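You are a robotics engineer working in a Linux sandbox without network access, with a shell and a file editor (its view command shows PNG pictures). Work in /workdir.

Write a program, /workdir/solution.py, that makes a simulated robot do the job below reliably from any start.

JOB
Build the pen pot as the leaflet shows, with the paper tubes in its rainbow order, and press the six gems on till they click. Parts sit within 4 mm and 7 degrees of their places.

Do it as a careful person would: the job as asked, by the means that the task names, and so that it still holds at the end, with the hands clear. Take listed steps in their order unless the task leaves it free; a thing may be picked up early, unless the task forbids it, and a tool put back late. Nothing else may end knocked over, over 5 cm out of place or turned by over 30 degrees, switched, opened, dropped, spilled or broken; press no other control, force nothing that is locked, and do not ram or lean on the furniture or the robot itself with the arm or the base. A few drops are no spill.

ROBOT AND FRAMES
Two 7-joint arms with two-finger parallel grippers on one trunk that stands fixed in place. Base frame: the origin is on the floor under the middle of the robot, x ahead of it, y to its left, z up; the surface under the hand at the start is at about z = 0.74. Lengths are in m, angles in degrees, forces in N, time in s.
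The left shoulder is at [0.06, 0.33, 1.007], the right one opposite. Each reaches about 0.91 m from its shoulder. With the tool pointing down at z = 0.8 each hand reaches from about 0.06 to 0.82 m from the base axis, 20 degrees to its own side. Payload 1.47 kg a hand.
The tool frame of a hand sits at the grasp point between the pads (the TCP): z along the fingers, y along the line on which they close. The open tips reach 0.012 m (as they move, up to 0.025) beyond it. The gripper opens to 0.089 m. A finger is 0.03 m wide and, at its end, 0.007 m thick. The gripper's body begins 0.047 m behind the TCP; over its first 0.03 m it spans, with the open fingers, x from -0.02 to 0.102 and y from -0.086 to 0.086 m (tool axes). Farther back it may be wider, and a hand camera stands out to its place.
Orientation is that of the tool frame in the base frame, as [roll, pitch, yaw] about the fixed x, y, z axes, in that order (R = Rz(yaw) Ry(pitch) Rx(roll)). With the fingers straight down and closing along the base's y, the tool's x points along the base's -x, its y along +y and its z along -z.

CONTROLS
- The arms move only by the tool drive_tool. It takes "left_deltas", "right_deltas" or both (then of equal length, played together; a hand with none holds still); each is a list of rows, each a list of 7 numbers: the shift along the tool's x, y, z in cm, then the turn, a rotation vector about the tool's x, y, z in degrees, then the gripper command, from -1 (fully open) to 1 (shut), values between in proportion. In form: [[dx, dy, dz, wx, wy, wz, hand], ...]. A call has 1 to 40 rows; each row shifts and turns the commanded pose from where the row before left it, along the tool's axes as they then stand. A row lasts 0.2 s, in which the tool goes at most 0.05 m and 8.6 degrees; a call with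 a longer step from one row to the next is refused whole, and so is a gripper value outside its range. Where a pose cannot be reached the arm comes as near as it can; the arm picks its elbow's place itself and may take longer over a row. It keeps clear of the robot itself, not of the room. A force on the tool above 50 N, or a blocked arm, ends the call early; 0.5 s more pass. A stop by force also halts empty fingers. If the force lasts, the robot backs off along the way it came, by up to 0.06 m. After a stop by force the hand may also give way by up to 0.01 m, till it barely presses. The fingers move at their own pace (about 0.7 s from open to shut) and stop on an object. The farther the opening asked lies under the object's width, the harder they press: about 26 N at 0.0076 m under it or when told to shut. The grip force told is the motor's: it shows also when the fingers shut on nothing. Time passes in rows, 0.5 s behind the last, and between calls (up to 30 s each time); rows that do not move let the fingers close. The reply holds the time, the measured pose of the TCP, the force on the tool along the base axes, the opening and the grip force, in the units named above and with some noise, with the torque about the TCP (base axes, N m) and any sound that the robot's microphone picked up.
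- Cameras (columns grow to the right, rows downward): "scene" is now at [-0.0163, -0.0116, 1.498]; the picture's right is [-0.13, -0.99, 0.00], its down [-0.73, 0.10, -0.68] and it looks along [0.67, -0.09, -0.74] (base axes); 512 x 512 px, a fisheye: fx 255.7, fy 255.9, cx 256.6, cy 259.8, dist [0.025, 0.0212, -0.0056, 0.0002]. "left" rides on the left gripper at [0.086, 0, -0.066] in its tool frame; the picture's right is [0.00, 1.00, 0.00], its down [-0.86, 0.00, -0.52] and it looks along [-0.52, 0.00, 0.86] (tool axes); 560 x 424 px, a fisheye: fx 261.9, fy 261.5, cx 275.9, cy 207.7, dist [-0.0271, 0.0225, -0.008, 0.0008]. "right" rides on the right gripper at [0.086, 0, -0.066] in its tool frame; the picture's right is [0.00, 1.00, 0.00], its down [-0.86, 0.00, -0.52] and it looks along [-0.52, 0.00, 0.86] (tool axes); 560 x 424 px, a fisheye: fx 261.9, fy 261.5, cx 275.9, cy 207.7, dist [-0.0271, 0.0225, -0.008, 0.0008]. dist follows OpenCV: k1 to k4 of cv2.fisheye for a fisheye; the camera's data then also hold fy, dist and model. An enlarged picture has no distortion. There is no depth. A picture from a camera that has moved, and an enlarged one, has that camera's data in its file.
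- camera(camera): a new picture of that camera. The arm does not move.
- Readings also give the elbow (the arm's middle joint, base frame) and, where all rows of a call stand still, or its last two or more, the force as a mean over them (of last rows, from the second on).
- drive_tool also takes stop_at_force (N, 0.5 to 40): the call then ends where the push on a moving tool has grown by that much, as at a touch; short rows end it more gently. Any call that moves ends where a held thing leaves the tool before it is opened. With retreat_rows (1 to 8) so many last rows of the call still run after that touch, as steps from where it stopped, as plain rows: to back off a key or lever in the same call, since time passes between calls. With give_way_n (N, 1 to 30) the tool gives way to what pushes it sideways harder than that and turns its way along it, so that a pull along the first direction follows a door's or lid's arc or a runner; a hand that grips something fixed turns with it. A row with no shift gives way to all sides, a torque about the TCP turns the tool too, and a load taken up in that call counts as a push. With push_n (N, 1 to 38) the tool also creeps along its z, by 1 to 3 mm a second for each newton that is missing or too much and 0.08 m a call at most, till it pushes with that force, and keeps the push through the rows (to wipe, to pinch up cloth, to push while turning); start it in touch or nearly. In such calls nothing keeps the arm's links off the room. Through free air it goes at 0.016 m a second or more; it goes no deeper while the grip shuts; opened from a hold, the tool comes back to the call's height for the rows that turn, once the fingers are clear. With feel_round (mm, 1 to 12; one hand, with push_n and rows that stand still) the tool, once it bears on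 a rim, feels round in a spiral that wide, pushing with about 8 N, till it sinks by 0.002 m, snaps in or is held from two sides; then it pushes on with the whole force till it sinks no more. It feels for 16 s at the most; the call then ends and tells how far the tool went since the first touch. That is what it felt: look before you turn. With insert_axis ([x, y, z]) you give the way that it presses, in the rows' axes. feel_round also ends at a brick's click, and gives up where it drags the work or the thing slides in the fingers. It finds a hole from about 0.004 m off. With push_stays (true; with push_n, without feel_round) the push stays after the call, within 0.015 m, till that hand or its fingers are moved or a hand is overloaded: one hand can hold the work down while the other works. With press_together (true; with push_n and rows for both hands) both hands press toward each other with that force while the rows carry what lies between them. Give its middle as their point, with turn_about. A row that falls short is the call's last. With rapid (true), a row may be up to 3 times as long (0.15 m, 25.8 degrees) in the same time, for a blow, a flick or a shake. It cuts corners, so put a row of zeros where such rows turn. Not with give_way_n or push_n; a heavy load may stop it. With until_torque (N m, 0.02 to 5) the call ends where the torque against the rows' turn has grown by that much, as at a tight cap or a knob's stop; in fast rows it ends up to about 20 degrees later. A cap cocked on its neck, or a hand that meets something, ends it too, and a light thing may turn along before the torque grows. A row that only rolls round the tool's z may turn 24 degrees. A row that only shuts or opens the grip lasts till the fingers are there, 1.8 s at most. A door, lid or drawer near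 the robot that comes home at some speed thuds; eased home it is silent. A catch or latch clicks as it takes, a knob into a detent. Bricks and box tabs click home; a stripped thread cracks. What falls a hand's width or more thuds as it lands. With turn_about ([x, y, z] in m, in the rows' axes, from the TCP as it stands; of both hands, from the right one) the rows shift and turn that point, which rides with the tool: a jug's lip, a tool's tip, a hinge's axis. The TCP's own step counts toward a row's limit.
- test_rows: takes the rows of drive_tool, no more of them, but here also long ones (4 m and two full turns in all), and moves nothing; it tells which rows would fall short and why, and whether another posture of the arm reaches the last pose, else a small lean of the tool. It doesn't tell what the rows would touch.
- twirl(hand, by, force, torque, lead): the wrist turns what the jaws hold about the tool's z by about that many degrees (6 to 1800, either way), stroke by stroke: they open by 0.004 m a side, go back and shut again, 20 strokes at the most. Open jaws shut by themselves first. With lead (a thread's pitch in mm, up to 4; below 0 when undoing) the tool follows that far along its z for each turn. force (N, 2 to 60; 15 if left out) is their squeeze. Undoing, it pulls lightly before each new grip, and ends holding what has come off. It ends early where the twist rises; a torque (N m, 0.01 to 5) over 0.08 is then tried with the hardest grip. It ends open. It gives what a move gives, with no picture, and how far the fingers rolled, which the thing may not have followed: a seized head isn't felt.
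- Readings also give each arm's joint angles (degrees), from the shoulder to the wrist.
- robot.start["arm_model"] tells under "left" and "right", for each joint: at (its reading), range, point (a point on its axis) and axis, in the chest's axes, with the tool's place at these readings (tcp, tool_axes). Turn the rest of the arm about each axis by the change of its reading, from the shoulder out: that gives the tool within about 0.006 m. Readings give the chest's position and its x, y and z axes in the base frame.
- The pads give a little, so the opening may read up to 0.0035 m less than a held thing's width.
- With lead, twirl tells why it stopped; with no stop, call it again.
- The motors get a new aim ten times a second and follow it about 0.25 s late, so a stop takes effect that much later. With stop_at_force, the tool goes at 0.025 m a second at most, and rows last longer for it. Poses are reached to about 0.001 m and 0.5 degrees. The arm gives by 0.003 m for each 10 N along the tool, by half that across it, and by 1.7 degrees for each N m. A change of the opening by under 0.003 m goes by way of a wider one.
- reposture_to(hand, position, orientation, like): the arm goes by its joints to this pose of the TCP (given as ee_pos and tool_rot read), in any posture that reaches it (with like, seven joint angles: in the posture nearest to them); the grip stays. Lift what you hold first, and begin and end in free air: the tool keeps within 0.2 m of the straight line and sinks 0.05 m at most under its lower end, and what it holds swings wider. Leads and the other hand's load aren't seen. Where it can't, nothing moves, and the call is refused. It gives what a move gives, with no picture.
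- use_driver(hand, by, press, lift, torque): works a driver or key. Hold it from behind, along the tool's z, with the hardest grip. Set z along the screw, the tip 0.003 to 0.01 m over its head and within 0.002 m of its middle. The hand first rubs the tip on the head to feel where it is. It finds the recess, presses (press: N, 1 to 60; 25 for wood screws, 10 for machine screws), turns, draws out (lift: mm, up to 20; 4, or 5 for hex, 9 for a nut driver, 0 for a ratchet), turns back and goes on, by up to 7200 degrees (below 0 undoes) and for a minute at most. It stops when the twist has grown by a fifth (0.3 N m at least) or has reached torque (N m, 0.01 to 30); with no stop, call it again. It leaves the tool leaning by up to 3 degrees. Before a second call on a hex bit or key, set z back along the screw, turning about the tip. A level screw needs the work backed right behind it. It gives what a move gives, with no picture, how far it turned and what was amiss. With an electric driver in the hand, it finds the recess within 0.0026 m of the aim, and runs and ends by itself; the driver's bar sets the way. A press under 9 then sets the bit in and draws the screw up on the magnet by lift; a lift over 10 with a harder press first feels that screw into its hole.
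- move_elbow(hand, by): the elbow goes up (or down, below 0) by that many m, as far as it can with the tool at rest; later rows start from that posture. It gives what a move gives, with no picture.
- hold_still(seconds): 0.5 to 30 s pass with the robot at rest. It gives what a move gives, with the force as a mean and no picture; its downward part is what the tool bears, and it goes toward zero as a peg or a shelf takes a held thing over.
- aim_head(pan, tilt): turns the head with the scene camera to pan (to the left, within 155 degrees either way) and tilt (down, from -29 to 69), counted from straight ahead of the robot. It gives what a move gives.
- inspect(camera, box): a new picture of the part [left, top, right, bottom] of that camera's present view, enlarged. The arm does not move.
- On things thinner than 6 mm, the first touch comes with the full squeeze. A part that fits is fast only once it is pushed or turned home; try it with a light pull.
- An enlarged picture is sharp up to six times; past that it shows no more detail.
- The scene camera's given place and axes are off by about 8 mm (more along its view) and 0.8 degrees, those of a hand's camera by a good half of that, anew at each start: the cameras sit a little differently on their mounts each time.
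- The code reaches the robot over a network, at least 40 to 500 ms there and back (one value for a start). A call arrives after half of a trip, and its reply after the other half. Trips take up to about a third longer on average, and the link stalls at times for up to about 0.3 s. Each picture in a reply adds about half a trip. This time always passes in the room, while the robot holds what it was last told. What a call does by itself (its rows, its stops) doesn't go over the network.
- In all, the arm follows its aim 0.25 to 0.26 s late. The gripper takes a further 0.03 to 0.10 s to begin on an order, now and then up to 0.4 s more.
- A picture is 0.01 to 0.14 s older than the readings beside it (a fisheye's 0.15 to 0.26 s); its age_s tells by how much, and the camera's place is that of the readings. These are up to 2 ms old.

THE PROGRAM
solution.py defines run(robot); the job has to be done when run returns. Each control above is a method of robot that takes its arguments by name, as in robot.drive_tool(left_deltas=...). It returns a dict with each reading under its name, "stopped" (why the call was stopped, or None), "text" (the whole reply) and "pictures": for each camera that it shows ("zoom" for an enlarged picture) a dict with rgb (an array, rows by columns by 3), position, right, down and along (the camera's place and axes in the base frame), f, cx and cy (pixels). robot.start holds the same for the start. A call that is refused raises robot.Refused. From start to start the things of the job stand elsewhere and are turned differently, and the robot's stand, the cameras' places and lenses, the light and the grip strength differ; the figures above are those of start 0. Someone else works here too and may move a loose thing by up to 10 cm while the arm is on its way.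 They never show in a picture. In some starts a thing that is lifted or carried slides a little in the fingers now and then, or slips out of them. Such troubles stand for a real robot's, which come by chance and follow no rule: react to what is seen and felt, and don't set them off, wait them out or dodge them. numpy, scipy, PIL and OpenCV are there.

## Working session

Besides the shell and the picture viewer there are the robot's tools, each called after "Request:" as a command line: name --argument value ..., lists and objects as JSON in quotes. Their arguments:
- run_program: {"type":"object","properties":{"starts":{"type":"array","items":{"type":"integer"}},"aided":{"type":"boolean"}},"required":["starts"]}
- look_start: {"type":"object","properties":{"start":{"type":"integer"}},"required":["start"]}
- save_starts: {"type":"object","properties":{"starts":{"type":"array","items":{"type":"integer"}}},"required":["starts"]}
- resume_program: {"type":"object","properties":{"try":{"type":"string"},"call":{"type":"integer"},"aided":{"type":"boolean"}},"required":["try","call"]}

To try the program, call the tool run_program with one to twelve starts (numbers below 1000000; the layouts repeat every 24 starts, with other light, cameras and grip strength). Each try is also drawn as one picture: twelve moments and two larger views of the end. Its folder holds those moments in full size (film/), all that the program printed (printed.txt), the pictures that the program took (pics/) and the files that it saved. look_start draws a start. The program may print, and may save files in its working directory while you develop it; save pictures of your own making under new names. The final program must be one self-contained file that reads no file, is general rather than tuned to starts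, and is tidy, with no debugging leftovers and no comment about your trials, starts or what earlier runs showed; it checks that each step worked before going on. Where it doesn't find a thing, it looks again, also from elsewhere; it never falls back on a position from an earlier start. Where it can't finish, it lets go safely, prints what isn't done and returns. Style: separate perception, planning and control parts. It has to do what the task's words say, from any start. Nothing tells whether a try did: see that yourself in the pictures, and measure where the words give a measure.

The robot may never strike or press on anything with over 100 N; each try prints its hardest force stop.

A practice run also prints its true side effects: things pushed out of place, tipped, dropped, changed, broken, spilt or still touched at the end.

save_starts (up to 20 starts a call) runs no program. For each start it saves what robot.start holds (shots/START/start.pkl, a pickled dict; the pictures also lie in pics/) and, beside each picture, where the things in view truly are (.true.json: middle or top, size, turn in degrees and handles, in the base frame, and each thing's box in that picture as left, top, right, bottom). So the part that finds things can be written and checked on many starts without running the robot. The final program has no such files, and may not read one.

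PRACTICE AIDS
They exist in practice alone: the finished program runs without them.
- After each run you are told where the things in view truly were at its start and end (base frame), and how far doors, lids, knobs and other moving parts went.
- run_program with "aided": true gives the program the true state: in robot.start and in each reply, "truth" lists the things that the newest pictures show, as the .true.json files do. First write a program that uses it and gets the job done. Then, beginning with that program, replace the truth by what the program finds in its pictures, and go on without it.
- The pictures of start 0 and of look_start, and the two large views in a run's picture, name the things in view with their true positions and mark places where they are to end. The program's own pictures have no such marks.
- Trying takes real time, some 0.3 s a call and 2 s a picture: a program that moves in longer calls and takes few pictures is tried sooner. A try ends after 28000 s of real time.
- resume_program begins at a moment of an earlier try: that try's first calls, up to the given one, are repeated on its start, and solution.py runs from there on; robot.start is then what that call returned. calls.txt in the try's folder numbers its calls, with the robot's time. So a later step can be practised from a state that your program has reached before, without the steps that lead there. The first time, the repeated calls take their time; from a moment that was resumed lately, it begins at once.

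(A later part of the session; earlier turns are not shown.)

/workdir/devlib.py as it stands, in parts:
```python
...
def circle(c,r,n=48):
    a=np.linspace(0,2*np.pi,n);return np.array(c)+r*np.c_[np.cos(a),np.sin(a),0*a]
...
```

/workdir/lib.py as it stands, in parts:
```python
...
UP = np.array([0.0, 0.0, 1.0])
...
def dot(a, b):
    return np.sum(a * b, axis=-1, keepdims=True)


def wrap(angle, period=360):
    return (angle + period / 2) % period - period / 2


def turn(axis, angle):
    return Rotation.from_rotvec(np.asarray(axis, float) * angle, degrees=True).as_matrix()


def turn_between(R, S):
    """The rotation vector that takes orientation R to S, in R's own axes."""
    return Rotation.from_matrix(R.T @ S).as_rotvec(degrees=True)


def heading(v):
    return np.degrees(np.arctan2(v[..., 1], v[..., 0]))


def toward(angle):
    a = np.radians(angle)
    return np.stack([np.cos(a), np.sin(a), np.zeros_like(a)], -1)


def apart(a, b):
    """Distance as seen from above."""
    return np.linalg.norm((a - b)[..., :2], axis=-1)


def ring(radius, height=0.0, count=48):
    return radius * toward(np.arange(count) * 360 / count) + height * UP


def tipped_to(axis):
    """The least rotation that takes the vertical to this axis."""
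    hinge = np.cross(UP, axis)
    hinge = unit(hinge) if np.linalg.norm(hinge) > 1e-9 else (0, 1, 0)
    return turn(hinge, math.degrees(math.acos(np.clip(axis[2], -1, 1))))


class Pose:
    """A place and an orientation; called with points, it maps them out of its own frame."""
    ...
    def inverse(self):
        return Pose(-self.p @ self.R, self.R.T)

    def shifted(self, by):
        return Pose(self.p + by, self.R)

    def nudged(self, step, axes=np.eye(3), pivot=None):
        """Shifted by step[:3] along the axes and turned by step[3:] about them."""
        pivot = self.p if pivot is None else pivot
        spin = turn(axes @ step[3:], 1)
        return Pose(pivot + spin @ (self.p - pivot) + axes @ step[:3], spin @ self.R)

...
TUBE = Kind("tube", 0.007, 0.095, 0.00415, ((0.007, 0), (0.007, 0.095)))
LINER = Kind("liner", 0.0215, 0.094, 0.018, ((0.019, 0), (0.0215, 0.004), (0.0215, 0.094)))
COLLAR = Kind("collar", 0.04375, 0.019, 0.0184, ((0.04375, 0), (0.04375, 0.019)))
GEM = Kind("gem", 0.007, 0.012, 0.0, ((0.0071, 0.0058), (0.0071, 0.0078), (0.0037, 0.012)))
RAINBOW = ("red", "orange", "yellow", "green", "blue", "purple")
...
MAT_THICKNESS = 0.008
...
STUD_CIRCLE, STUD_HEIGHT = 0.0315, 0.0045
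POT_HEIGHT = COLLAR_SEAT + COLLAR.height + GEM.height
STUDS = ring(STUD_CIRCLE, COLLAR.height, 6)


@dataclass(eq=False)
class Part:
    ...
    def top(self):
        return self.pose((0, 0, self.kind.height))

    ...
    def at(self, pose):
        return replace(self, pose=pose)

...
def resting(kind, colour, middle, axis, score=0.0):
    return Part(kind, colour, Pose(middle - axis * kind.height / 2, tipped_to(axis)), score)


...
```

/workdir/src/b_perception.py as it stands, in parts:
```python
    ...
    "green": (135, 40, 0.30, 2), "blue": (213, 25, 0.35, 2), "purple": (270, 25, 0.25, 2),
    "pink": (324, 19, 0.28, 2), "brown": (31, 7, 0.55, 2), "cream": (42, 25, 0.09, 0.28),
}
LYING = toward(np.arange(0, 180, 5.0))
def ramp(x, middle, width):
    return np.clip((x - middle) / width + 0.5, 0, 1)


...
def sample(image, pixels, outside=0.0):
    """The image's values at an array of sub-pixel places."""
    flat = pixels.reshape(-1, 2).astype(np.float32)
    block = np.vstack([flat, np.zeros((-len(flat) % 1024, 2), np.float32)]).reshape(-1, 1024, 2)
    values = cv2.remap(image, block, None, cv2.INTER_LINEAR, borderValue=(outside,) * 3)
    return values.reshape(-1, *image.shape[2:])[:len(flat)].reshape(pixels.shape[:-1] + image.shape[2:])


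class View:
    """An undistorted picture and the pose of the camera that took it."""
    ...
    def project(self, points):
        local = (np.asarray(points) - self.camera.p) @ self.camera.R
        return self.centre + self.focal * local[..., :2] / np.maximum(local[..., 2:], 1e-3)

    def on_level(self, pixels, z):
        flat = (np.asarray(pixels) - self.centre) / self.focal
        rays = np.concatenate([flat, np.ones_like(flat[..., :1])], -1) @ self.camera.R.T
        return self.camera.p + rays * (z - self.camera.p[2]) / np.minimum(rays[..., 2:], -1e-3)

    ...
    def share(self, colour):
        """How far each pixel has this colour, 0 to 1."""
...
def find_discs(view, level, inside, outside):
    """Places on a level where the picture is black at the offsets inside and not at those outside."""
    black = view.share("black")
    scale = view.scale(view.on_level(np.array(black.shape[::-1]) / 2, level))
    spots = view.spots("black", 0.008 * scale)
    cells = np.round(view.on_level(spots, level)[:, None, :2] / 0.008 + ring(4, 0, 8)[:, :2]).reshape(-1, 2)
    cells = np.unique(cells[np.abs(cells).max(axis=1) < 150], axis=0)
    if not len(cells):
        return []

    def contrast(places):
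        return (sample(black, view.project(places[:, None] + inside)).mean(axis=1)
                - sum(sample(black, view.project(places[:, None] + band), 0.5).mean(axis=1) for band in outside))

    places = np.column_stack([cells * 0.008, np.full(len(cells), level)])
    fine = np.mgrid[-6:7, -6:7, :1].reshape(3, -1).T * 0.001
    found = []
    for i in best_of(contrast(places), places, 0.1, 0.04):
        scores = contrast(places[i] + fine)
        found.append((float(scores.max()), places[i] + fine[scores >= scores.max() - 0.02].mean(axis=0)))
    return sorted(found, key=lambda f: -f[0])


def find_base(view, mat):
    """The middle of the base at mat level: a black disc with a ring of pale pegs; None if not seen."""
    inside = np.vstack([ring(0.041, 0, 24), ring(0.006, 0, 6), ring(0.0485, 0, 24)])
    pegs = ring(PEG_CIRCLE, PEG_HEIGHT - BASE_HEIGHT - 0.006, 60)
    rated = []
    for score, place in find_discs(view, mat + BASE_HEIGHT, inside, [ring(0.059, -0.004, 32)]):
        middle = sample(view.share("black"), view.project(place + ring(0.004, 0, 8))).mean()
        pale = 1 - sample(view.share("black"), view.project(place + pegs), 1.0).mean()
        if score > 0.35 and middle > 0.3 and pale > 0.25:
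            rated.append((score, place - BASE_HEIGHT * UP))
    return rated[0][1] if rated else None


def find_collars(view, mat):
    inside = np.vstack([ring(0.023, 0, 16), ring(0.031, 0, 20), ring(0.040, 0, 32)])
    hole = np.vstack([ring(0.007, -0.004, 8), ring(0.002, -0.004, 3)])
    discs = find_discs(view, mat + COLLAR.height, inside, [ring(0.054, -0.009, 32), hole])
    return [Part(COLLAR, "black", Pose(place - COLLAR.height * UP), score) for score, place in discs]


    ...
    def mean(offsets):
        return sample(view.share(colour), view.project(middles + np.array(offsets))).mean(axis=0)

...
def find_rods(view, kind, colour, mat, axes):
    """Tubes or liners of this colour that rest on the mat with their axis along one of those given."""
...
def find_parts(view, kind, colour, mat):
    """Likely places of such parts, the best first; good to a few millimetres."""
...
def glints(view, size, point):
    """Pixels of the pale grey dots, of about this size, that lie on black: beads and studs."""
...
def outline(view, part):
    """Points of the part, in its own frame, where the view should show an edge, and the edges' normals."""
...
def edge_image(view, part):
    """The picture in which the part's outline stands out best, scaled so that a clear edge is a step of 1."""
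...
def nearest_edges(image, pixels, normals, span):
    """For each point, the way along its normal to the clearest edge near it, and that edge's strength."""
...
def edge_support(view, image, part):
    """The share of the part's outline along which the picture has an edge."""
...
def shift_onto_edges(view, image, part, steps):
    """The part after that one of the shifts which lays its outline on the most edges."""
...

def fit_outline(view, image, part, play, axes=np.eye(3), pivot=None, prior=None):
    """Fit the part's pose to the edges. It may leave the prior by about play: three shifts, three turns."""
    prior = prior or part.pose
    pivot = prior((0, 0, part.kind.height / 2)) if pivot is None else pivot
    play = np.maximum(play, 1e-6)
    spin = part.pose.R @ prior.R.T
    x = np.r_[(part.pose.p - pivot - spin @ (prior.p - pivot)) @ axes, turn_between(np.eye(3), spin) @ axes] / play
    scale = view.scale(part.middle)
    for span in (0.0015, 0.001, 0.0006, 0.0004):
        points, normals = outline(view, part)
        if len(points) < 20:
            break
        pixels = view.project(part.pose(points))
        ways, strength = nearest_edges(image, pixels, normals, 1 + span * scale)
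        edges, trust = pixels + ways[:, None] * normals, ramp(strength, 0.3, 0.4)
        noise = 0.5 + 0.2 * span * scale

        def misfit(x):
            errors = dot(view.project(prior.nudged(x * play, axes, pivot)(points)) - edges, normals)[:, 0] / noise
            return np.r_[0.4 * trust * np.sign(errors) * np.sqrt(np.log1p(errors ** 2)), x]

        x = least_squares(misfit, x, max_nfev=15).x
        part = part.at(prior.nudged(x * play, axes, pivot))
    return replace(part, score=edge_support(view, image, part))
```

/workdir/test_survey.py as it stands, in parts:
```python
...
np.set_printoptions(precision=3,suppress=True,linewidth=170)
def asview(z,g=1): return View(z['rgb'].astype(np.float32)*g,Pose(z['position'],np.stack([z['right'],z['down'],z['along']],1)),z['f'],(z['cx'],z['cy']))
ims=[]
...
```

View /workdir/v/b.png

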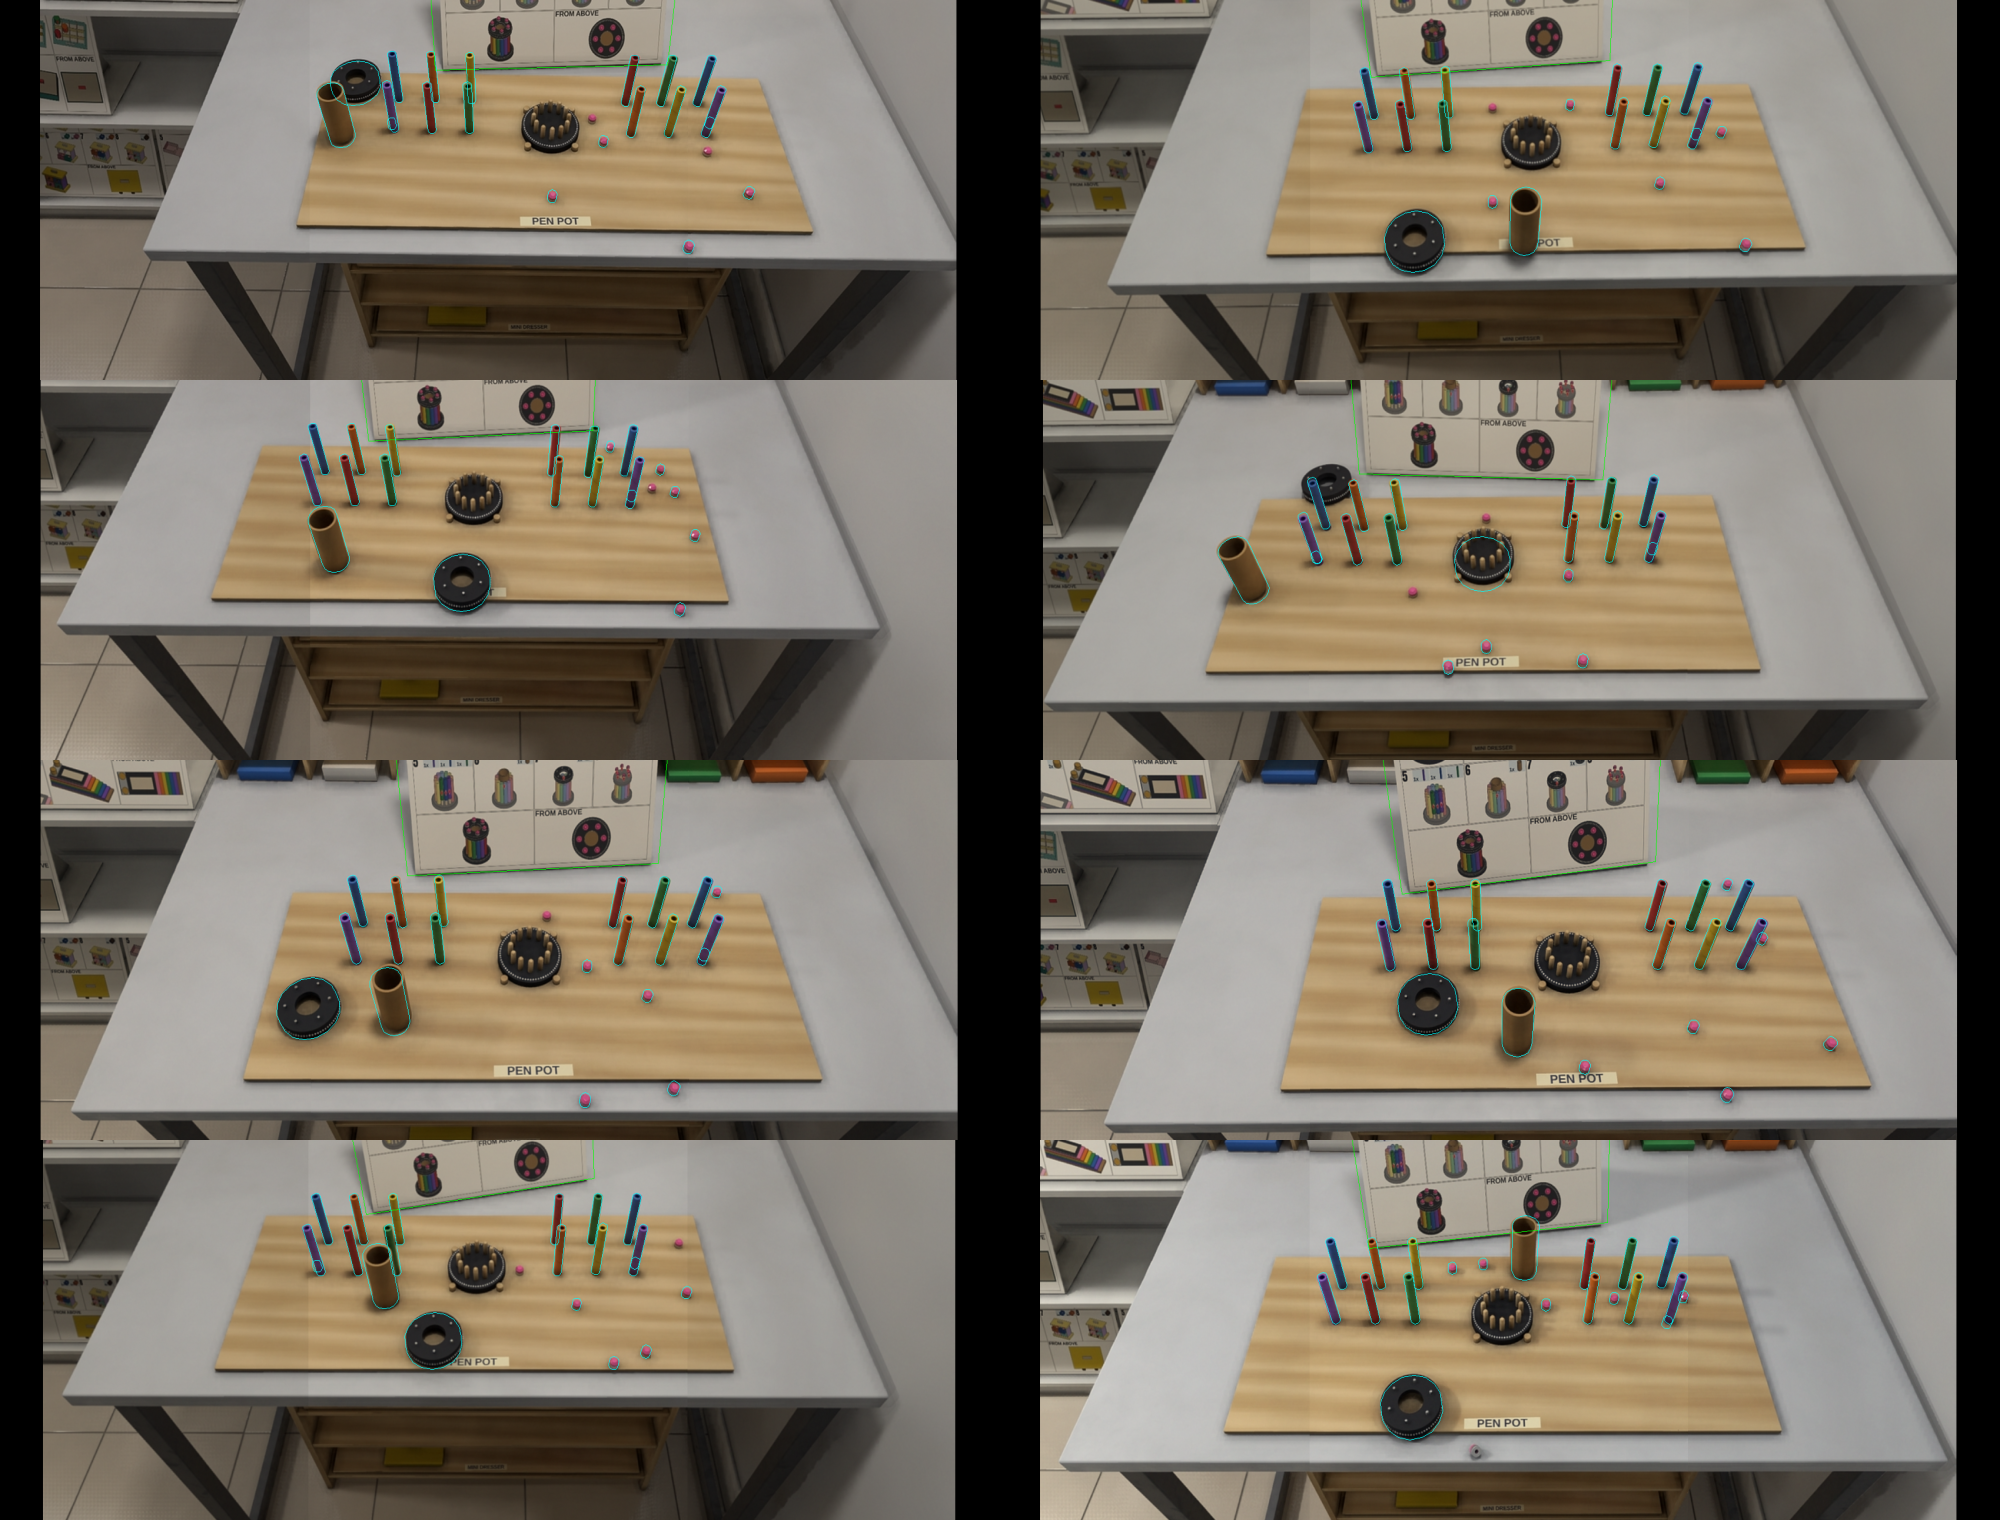

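```bash
cd /workdir && python3 - <<'EOF'
p='src/b_perception.py';s=open(p).read()
s=s.replace('"pink": (324, 19, 0.28, 2)','"pink": (326, 16, 0.40, 2)')
s=s.replace('''    """Places on a level where the picture is black at the offsets inside and not at those outside."""''','''    """Places on a level where the picture is black at the offsets inside and not at those outside.

    Returns (score, place), the best first.
    """''')
s=s.replace('''        return (sample(black, view.project(places[:, None] + inside)).mean(axis=1)
                - sum(sample(black, view.project(places[:, None] + band), 0.5).mean(axis=1) for band in outside))''','''        return (sample(black, view.project(places[:, None] + inside)).mean(axis=1)
                - sample(black, view.project(places[:, None] + outside), 0.5).mean(axis=1))''')
s=s.replace('[ring(0.059, -0.004, 32)]','ring(0.059, -0.004, 32)')
s=s.replace('''    hole = np.vstack([ring(0.007, -0.004, 8), ring(0.002, -0.004, 3)])
    discs = find_discs(view, mat + COLLAR.height, inside, [ring(0.054, -0.009, 32), hole])''','''    outside = np.vstack([ring(0.054, -0.009, 32), ring(0.008, -0.004, 8), ring(0.003, -0.004, 3)])
    discs = find_discs(view, mat + COLLAR.height, inside, outside)''')
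s=s.replace('''    discs = find_discs(view, mat + COLLAR.height, inside, outside)
    return [Part(COLLAR, "black", Pose(place - COLLAR.height * UP), score) for score, place in discs]''','''    return [Part(COLLAR, "black", Pose(place - COLLAR.height * UP), score)
            for score, place in find_discs(view, mat + COLLAR.height, inside, outside) if score > 0.4]''')
old=s[s.index('def fit_outline('):]
new='''def studs_seen(view, collar):
    """Which of the collar's studs show near their places, and their pixels."""
    pixels = glints(view, 0.005, collar.top)
    if not len(pixels):
        return np.zeros(0, int), pixels
    distances = np.linalg.norm(view.project(collar.pose(STUD_GLINTS))[:, None] - pixels, axis=-1)
    seen = np.flatnonzero(distances.min(axis=1) < 0.003 * view.scale(collar.top))
    return seen, pixels[distances.argmin(axis=1)[seen]]


def turned_to_studs(view, collar):
    """The collar turned about its axis until its studs lie on those in the picture."""
    local = collar.pose.inverse()(view.on_level(glints(view, 0.005, collar.top), collar.top[2] + 0.003))
    local = local[np.abs(np.hypot(local[:, 0], local[:, 1]) - STUD_CIRCLE) < 0.004]
    if not len(local):
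        return collar
    offsets = wrap(heading(local)[:, None] - heading(local), 60)
    leader = (np.abs(offsets) < 6).sum(axis=0).argmax()
    angle = wrap(heading(local[leader]) + np.median(offsets[np.abs(offsets[:, leader]) < 6, leader]), 60)
    return collar.at(collar.pose @ Pose(R=turn(UP, angle)))


def fit_outline(view, image, part, play, axes=np.eye(3), pivot=None, prior=None):
    """Fit the part's pose to the picture. It may leave the prior by about play: three shifts, three turns."""
    prior = prior or part.pose
    pivot = prior((0, 0, part.kind.height / 2)) if pivot is None else pivot
    play = np.maximum(play, 1e-6)
    spin = part.pose.R @ prior.R.T
    x = np.r_[(part.pose.p - pivot - spin @ (prior.p - pivot)) @ axes, turn_between(np.eye(3), spin) @ axes] / play
    scale = view.scale(part.middle)
    studs, stud_pixels = studs_seen(view, part) if part.kind is COLLAR else (np.zeros(0, int), np.zeros((0, 2)))
    for span in (0.0015, 0.001, 0.0006, 0.0004):
        points, normals = outline(view, part)
        if len(points) < 20:
            break
        pixels = view.project(part.pose(points))
        ways, strength = nearest_edges(image, pixels, normals, 1 + span * scale)
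        edges = pixels + ways[:, None] * normals
        trust = np.r_[0.4 * ramp(strength, 0.3, 0.4), np.ones(2 * len(studs))]

        def misfit(x):
            pose = prior.nudged(x * play, axes, pivot)
            errors = np.r_[dot(view.project(pose(points)) - edges, normals)[:, 0],
                           (view.project(pose(STUD_GLINTS[studs])) - stud_pixels).ravel()] / (0.5 + 0.2 * span * scale)
            return np.r_[trust * np.sign(errors) * np.sqrt(np.log1p(errors ** 2)), x]

        x = least_squares(misfit, x, max_nfev=15).x
        part = part.at(prior.nudged(x * play, axes, pivot))
    return replace(part, score=edge_support(view, image, part))


def flat_steps(span, count, axes=np.eye(3)[:2]):
    """Shifts on a square grid in the plane of two axes."""
    return np.mgrid[-count:count + 1, -count:count + 1].reshape(2, -1).T * (span / count) @ axes


def measure_at(view, guess, play, span=0.004):
    """The part that lies within about span of the guess, seen from above."""
    image = edge_image(view, guess)
    part = shift_onto_edges(view, image, guess, flat_steps(span, round(span / 0.0004)))
    if part.kind is COLLAR:
        part = turned_to_studs(view, part)
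    return fit_outline(view, image, part, play)


def pink_overlap(view, gem):
    """How well the pink that this gem would show covers the pink patch there, 0 to 1."""
    def painted(points):
        hull = cv2.convexHull(np.round(view.project(gem.pose(points))).astype(np.int32))
        return cv2.fillConvexPoly(np.zeros(view.rgb.shape[:2], np.uint8), hull, 1) > 0

    cup_top = GEM.profile[0][1]
    pink = painted(GEM.surface)
    if gem.pose.inverse()(view.camera.p)[2] < cup_top:
        pink &= ~painted(np.vstack([ring(GEM.radius, h) for h in (0, cup_top)]))
    seen = (view.share("pink") > 0.3) & painted(1.5 * GEM.hull - 0.003 * UP)
    return (pink & seen).sum() / max((pink | seen).sum(), 1)


def gem_attitudes(view, gem, mat):
    """The likeliest ways in which a gem may lie to show this pink patch."""
    target = view.project(gem.pose.p + 0.008 * UP)
    ways = []
    for axis in np.vstack([UP, -UP, toward(np.arange(0, 360, 15.0))]):
        level = mat + (GEM.height / 2 if axis[2] else GEM.radius)
        way = resting(GEM, "pink", view.on_level(target, level + 0.0025 * axis[2]) - 0.0025 * axis, axis)
        way = shift_onto_edges(view, edge_image(view, way), way, flat_steps(0.0 if axis[2] > 0 else 0.006, 8))
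        ways.append(replace(way, score=pink_overlap(view, way)))
        if ways[0].score > 0.85:
            break
    return [ways[0]] + sorted(ways[1:], key=lambda way: -way.score)[:2]


def measure_loose(view, guess, mat):
    """The guess made exact, and set on the mat or the table where it rests on one of them."""
    lean = 5 if guess.kind is COLLAR else 2
    spin = 10 if guess.kind is COLLAR or not guess.stands else 0
    part = measure_at(view, guess, [0.01, 0.01, 0.006, lean, lean, spin])
    level = min(mat, mat - MAT_THICKNESS, key=lambda z: abs(z - part.lowest))
    if part.lowest > mat + 0.006:
        return part
    ray = part.middle - view.camera.p
    part = part.at(part.pose.shifted(ray * (level - part.lowest) / ray[2]))
    if part.kind is not TUBE and part.pose.tilt < 2.5:
        part, lean = part.at(Pose(part.pose.p, tipped_to(part.pose.axis).T @ part.pose.R)), 0
        part = part.at(part.pose.shifted((level - part.lowest) * UP))
    return fit_outline(view, edge_image(view, part), part, [0.01, 0.01, 0.001 * (lean > 2), lean, lean, spin])


def sight(view, like, mat, within):
    """The part of this kind and colour that lies nearest to where it was thought to be, or None."""
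    kind, colour = like.kind, like.colour
    if kind in (TUBE, LINER):
        groups = [find_rods(view, kind, colour, mat, axes) for axes in ([UP], LYING)]
    else:
        groups = [[part for part in find_parts(view, kind, colour, mat) if part.score > 0.1]]
    guesses = []
    for group in groups:
        near = [part for part in group if apart(part.middle, like.middle) < within]
        guesses += sorted(near, key=lambda part: apart(part.middle, like.middle) / 0.1 - part.score)[:1]
    if kind is GEM and guesses:
        guesses = gem_attitudes(view, guesses[0], mat)
    parts = [measure_loose(view, guess, mat) for guess in guesses]
    if kind is GEM:
        parts = [replace(part, score=(part.score + pink_overlap(view, part)) / 2) for part in parts]
    return max((part for part in parts if part.score > 0.4), key=lambda part: part.score, default=None)

'''
s=s.replace(old,new)
open(p,'w').write(s)
p='src/a_kit.py';s=open(p).read()
s=s.replace('STUDS = ring(STUD_CIRCLE, COLLAR.height, 6)\n','STUDS = ring(STUD_CIRCLE, COLLAR.height, 6)\nSTUD_GLINTS = STUDS + 0.003 * UP\n')
open(p,'w').write(s)
EOF
cat src/[a-e]_*.py > lib.py
cat > tl.py <<'EOF'
from lib import *
import pickle,time,sys
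np.set_printoptions(precision=1,suppress=True,linewidth=170)
def asview(z,g=1): return View(z['rgb'].astype(np.float32)*np.float32(g),Pose(z['position'],np.stack([z['right'],z['down'],z['along']],1)),z['f'],(z['cx'],z['cy']),Pose(z['tcp'],z['R']) if 'tcp' in z else None)
def show(v,parts,tag='',size=400,crop=False):
    im=(255*(v.rgb.clip(0,255)/255)**.8).astype(np.uint8)[:,:,::-1].copy(); k=size/max(im.shape[:2])
    im=cv2.resize(im,None,fx=k,fy=k,interpolation=cv2.INTER_AREA if k<1 else cv2.INTER_CUBIC)
    for p in parts:
        if p is None: continue
        pts=outline(v,p)[0]
        if p.kind is COLLAR: pts=np.vstack([pts,STUD_GLINTS])
        for q in v.project(p.pose(pts)): cv2.circle(im,tuple(np.round(((q+.5)*k-.5)*16).astype(int).clip(-30000,30000)),8,(0,255,0),-1,cv2.LINE_AA,4)
    out=np.zeros((size,size,3),np.uint8); out[:im.shape[0],:im.shape[1]]=im[:size,:size]
    cv2.putText(out,str(tag),(3,14),0,.5,(0,255,255),1); return out
def sheet(ims,cols,name='v/b.png'):
    while len(ims)%cols: ims.append(ims[0]*0)
    cv2.imwrite(name,np.vstack([np.hstack(ims[i:i+cols]) for i in range(0,len(ims),cols)]))
def tell(p): return None if p is None else f'{p} foot {p.pose.p*1000} top {p.top*1000} tilt {p.pose.tilt:.1f} yaw {heading(p.pose.R[:,0]):.1f} axis {heading(p.pose.axis):.0f} sc {p.score:.2f}'
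EOF
cat > test_close.py <<'EOF'
from tl import *
L={n:pickle.load(open(f'runs/{n}/log.pkl','rb')) for n in('006_start1','007_start1','009_start35','013_start1','014_start1')}
ims=[]
def go(n,i,kind,col,xy,g=(1.05,1.03,.95)):
    v=asview(L[n][i][1],g); t=time.time()
    cols=RAINBOW if kind is TUBE else [col]
    ps=[sight(v,Part(kind,c,Pose([*xy,.748])),.748,.03) for c in cols]
    for p in ps:
        if p or kind is not TUBE: print(n[:3],i,xy,tell(p),round(time.time()-t,1))
    ims.append(show(v,ps,f'{n[:3]} {i}'))
for i,c in((0,(.71,-.195)),(5,(.64,-.195)),(10,(.64,-.26))): go('006_start1',i,TUBE,0,c)
for i in(2,3,4): go('007_start1',i,LINER,'brown',(.658,.299))
for i in(5,6,7,8): go('007_start1',i,COLLAR,'black',(.51,.224))
go('013_start1',0,COLLAR,'black',(.51,.224))
for i in(9,10): go('007_start1',i,GEM,'pink',(.538,-.027))
for i,c in((0,(.594,-.385)),(4,(.758,-.276)),(8,(.538,-.027))): go('014_start1',i,GEM,'pink',c)
for i in(2,3,4,5): go('009_start35',i,GEM,'pink',(.375,.028))
sheet(ims,5)
EOF
python3 test_close.py
```

```text
006 0 (0.71, -0.195) red tube foot [ 710.  -194.1  748. ] top [ 710.1 -194.   843. ] tilt 0.1 yaw -0.0 axis 8 sc 0.94 0.3
006 5 (0.64, -0.195) orange tube foot [ 639.7 -194.4  748. ] top [ 639.9 -194.2  843. ] tilt 0.2 yaw -0.0 axis 28 sc 0.94 0.2
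006 10 (0.64, -0.26) yellow tube foot [ 640.  -259.8  748. ] top [ 640.  -259.5  843. ] tilt 0.2 yaw -0.0 axis 87 sc 0.74 0.2
007 2 (0.658, 0.299) liner foot [657.8 299.  748. ] top [657.8 299.  842. ] tilt 0.0 yaw 0.0 axis 62 sc 0.97 0.1
007 3 (0.658, 0.299) None 0.2
007 4 (0.658, 0.299) None 0.1
007 5 (0.51, 0.224) collar foot [509.9 224.3 748. ] top [509.9 224.3 767. ] tilt 0.0 yaw -20.3 axis 180 sc 0.96 0.2
007 6 (0.51, 0.224) collar foot [510.3 224.4 748. ] top [510.3 224.4 767. ] tilt 0.0 yaw -20.4 axis -179 sc 0.69 0.3
007 7 (0.51, 0.224) collar foot [509.6 224.5 748. ] top [509.6 224.5 767. ] tilt 0.0 yaw -20.3 axis 180 sc 0.87 0.3
007 8 (0.51, 0.224) collar foot [509.9 223.9 748. ] top [509.9 223.9 767. ] tilt 0.0 yaw -20.1 axis 180 sc 0.87 0.3
013 0 (0.51, 0.224) collar foot [510.5 224.5 748. ] top [510.5 224.5 767. ] tilt 0.0 yaw -20.5 axis -178 sc 0.78 0.3
007 9 (0.538, -0.027) gem foot [536.2 -18.7 754.9] top [539.3 -30.3 754.9] tilt 90.0 yaw 15.0 axis -75 sc 0.78 0.7
007 10 (0.538, -0.027) gem foot [538.6 -26.6 748. ] top [538.6 -26.6 760. ] tilt 0.0 yaw 0.0 axis -145 sc 0.73 0.7
014 0 (0.594, -0.385) gem foot [ 593.2 -384.6  748. ] top [ 593.2 -384.6  760. ] tilt 0.0 yaw -0.0 axis 2 sc 0.77 0.7
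014 4 (0.758, -0.276) gem foot [ 757.8 -275.7  748. ] top [ 757.8 -275.7  760. ] tilt 0.0 yaw -0.0 axis 162 sc 0.79 0.7
014 8 (0.538, -0.027) gem foot [537.7 -27.1 748. ] top [537.7 -27.1 760. ] tilt 0.0 yaw 0.0 axis 72 sc 0.78 0.7
009 2 (0.375, 0.028) gem foot [377.9  31.4 755. ] top [386.4  39.8 755. ] tilt 90.0 yaw -45.0 axis 45 sc 0.44 0.7
009 3 (0.375, 0.028) gem foot [380.9  35.7 754.9] top [391.2  41.7 754.9] tilt 90.0 yaw -60.0 axis 30 sc 0.51 0.7
009 4 (0.375, 0.028) gem foot [368.3  37.6 755. ] top [376.8  46.  755. ] tilt 90.0 yaw -45.0 axis 45 sc 0.58 0.7
009 5 (0.375, 0.028) gem foot [379.7  21.8 755. ] top [388.2  30.3 755. ] tilt 90.0 yaw -45.0 axis 45 sc 0.41 0.7
```

View /workdir/v/b.png

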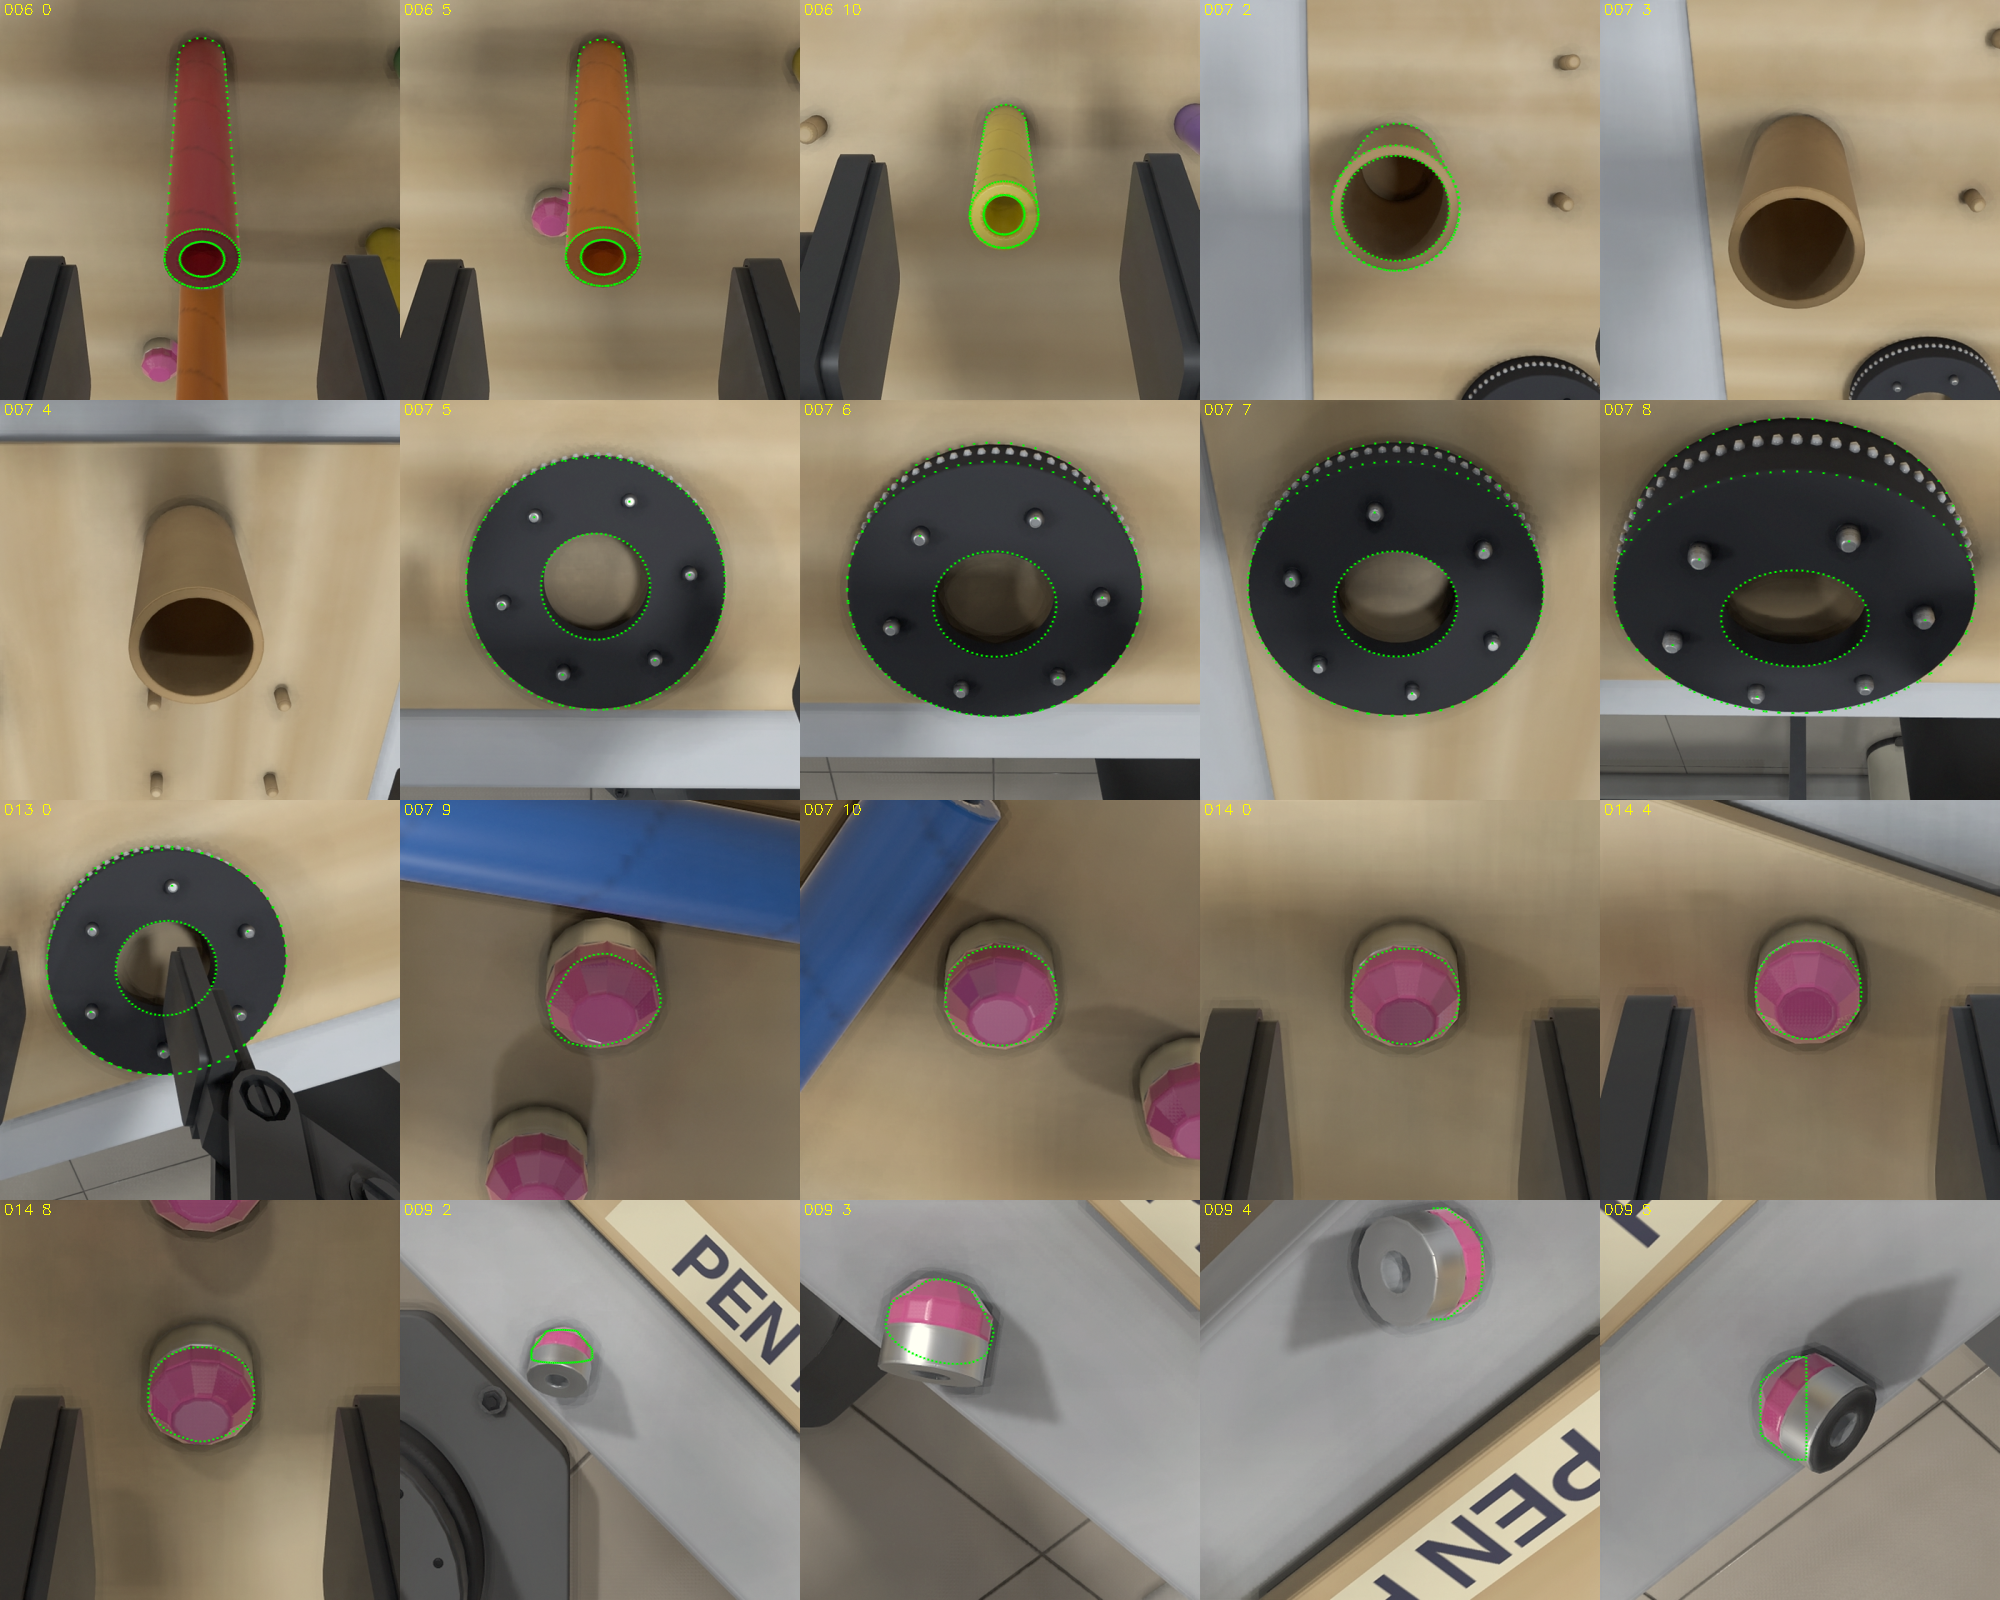

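```bash
cd /workdir && cat > q.py <<'EOF'
from tl import *
L={n:pickle.load(open(f'runs/{n}/log.pkl','rb')) for n in('007_start1','009_start35','014_start1','012_start1')}
a=[];b=[]
for n,i,c in(('007_start1',9,(280,260)),('014_start1',0,(285,275)),('014_start1',1,(310,290)),('014_start1',3,(280,270)),('009_start35',3,(195,185)),('009_start35',4,(305,115))):
    z=L[n][i][1]['rgb'].astype(np.float32)*np.float32((1.05,1.03,.95) if 'start1' in n else (1.0,1,.93)); z=z[c[1]-110:c[1]+110,c[0]-110:c[0]+110]
    red=np.log((z[...,0]+12)/(z[...,1]+12))
    a.append(cv2.resize(z.clip(0,255).astype(np.uint8)[:,:,::-1],(330,330),interpolation=cv2.INTER_CUBIC)); b.append(cv2.resize(cv2.applyColorMap((red.clip(0,1)*255).astype(np.uint8),cv2.COLORMAP_TURBO),(330,330)))
c=[]
for n,i in(('007_start1',3),('007_start1',4),('012_start1',0)):
    v=asview(L[n][i][1],(1.05,1.03,.95)); h,s,_=v.hsv
    for m in (np.clip((h-15)/40,0,1),s): c.append(cv2.resize(cv2.applyColorMap((m*255).astype(np.uint8),cv2.COLORMAP_TURBO),(330,330)))
    print(np.median(v.rgb[:60,250:].reshape(-1,3),0),[(round(float(h[y,280])),round(float(s[y,280]),2)) for y in range(100,450,25)])
sheet(a+b+c,6)
EOF
python3 q.py
```

```text
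[184.8 163.8 129.2] [(37, 0.35), (37, 0.36), (39, 0.32), (32, 0.54), (34, 0.54), (34, 0.53), (34, 0.53), (34, 0.46), (26, 0.9), (27, 0.88), (29, 0.84), (29, 0.74), (31, 0.65), (35, 0.48)]
[131.2 136.  139.6] [(36, 0.39), (37, 0.39), (35, 0.43), (33, 0.49), (34, 0.48), (34, 0.48), (35, 0.49), (35, 0.47), (28, 0.9), (26, 0.89), (28, 0.86), (33, 0.59), (34, 0.56), (36, 0.38)]
[187.9 166.9 133. ] [(37, 0.31), (38, 0.34), (38, 0.31), (33, 0.46), (33, 0.48), (23, 0.9), (23, 0.87), (25, 0.86), (30, 0.74), (32, 0.66), (34, 0.54), (39, 0.3), (211, 0.06), (207, 0.06)]
```

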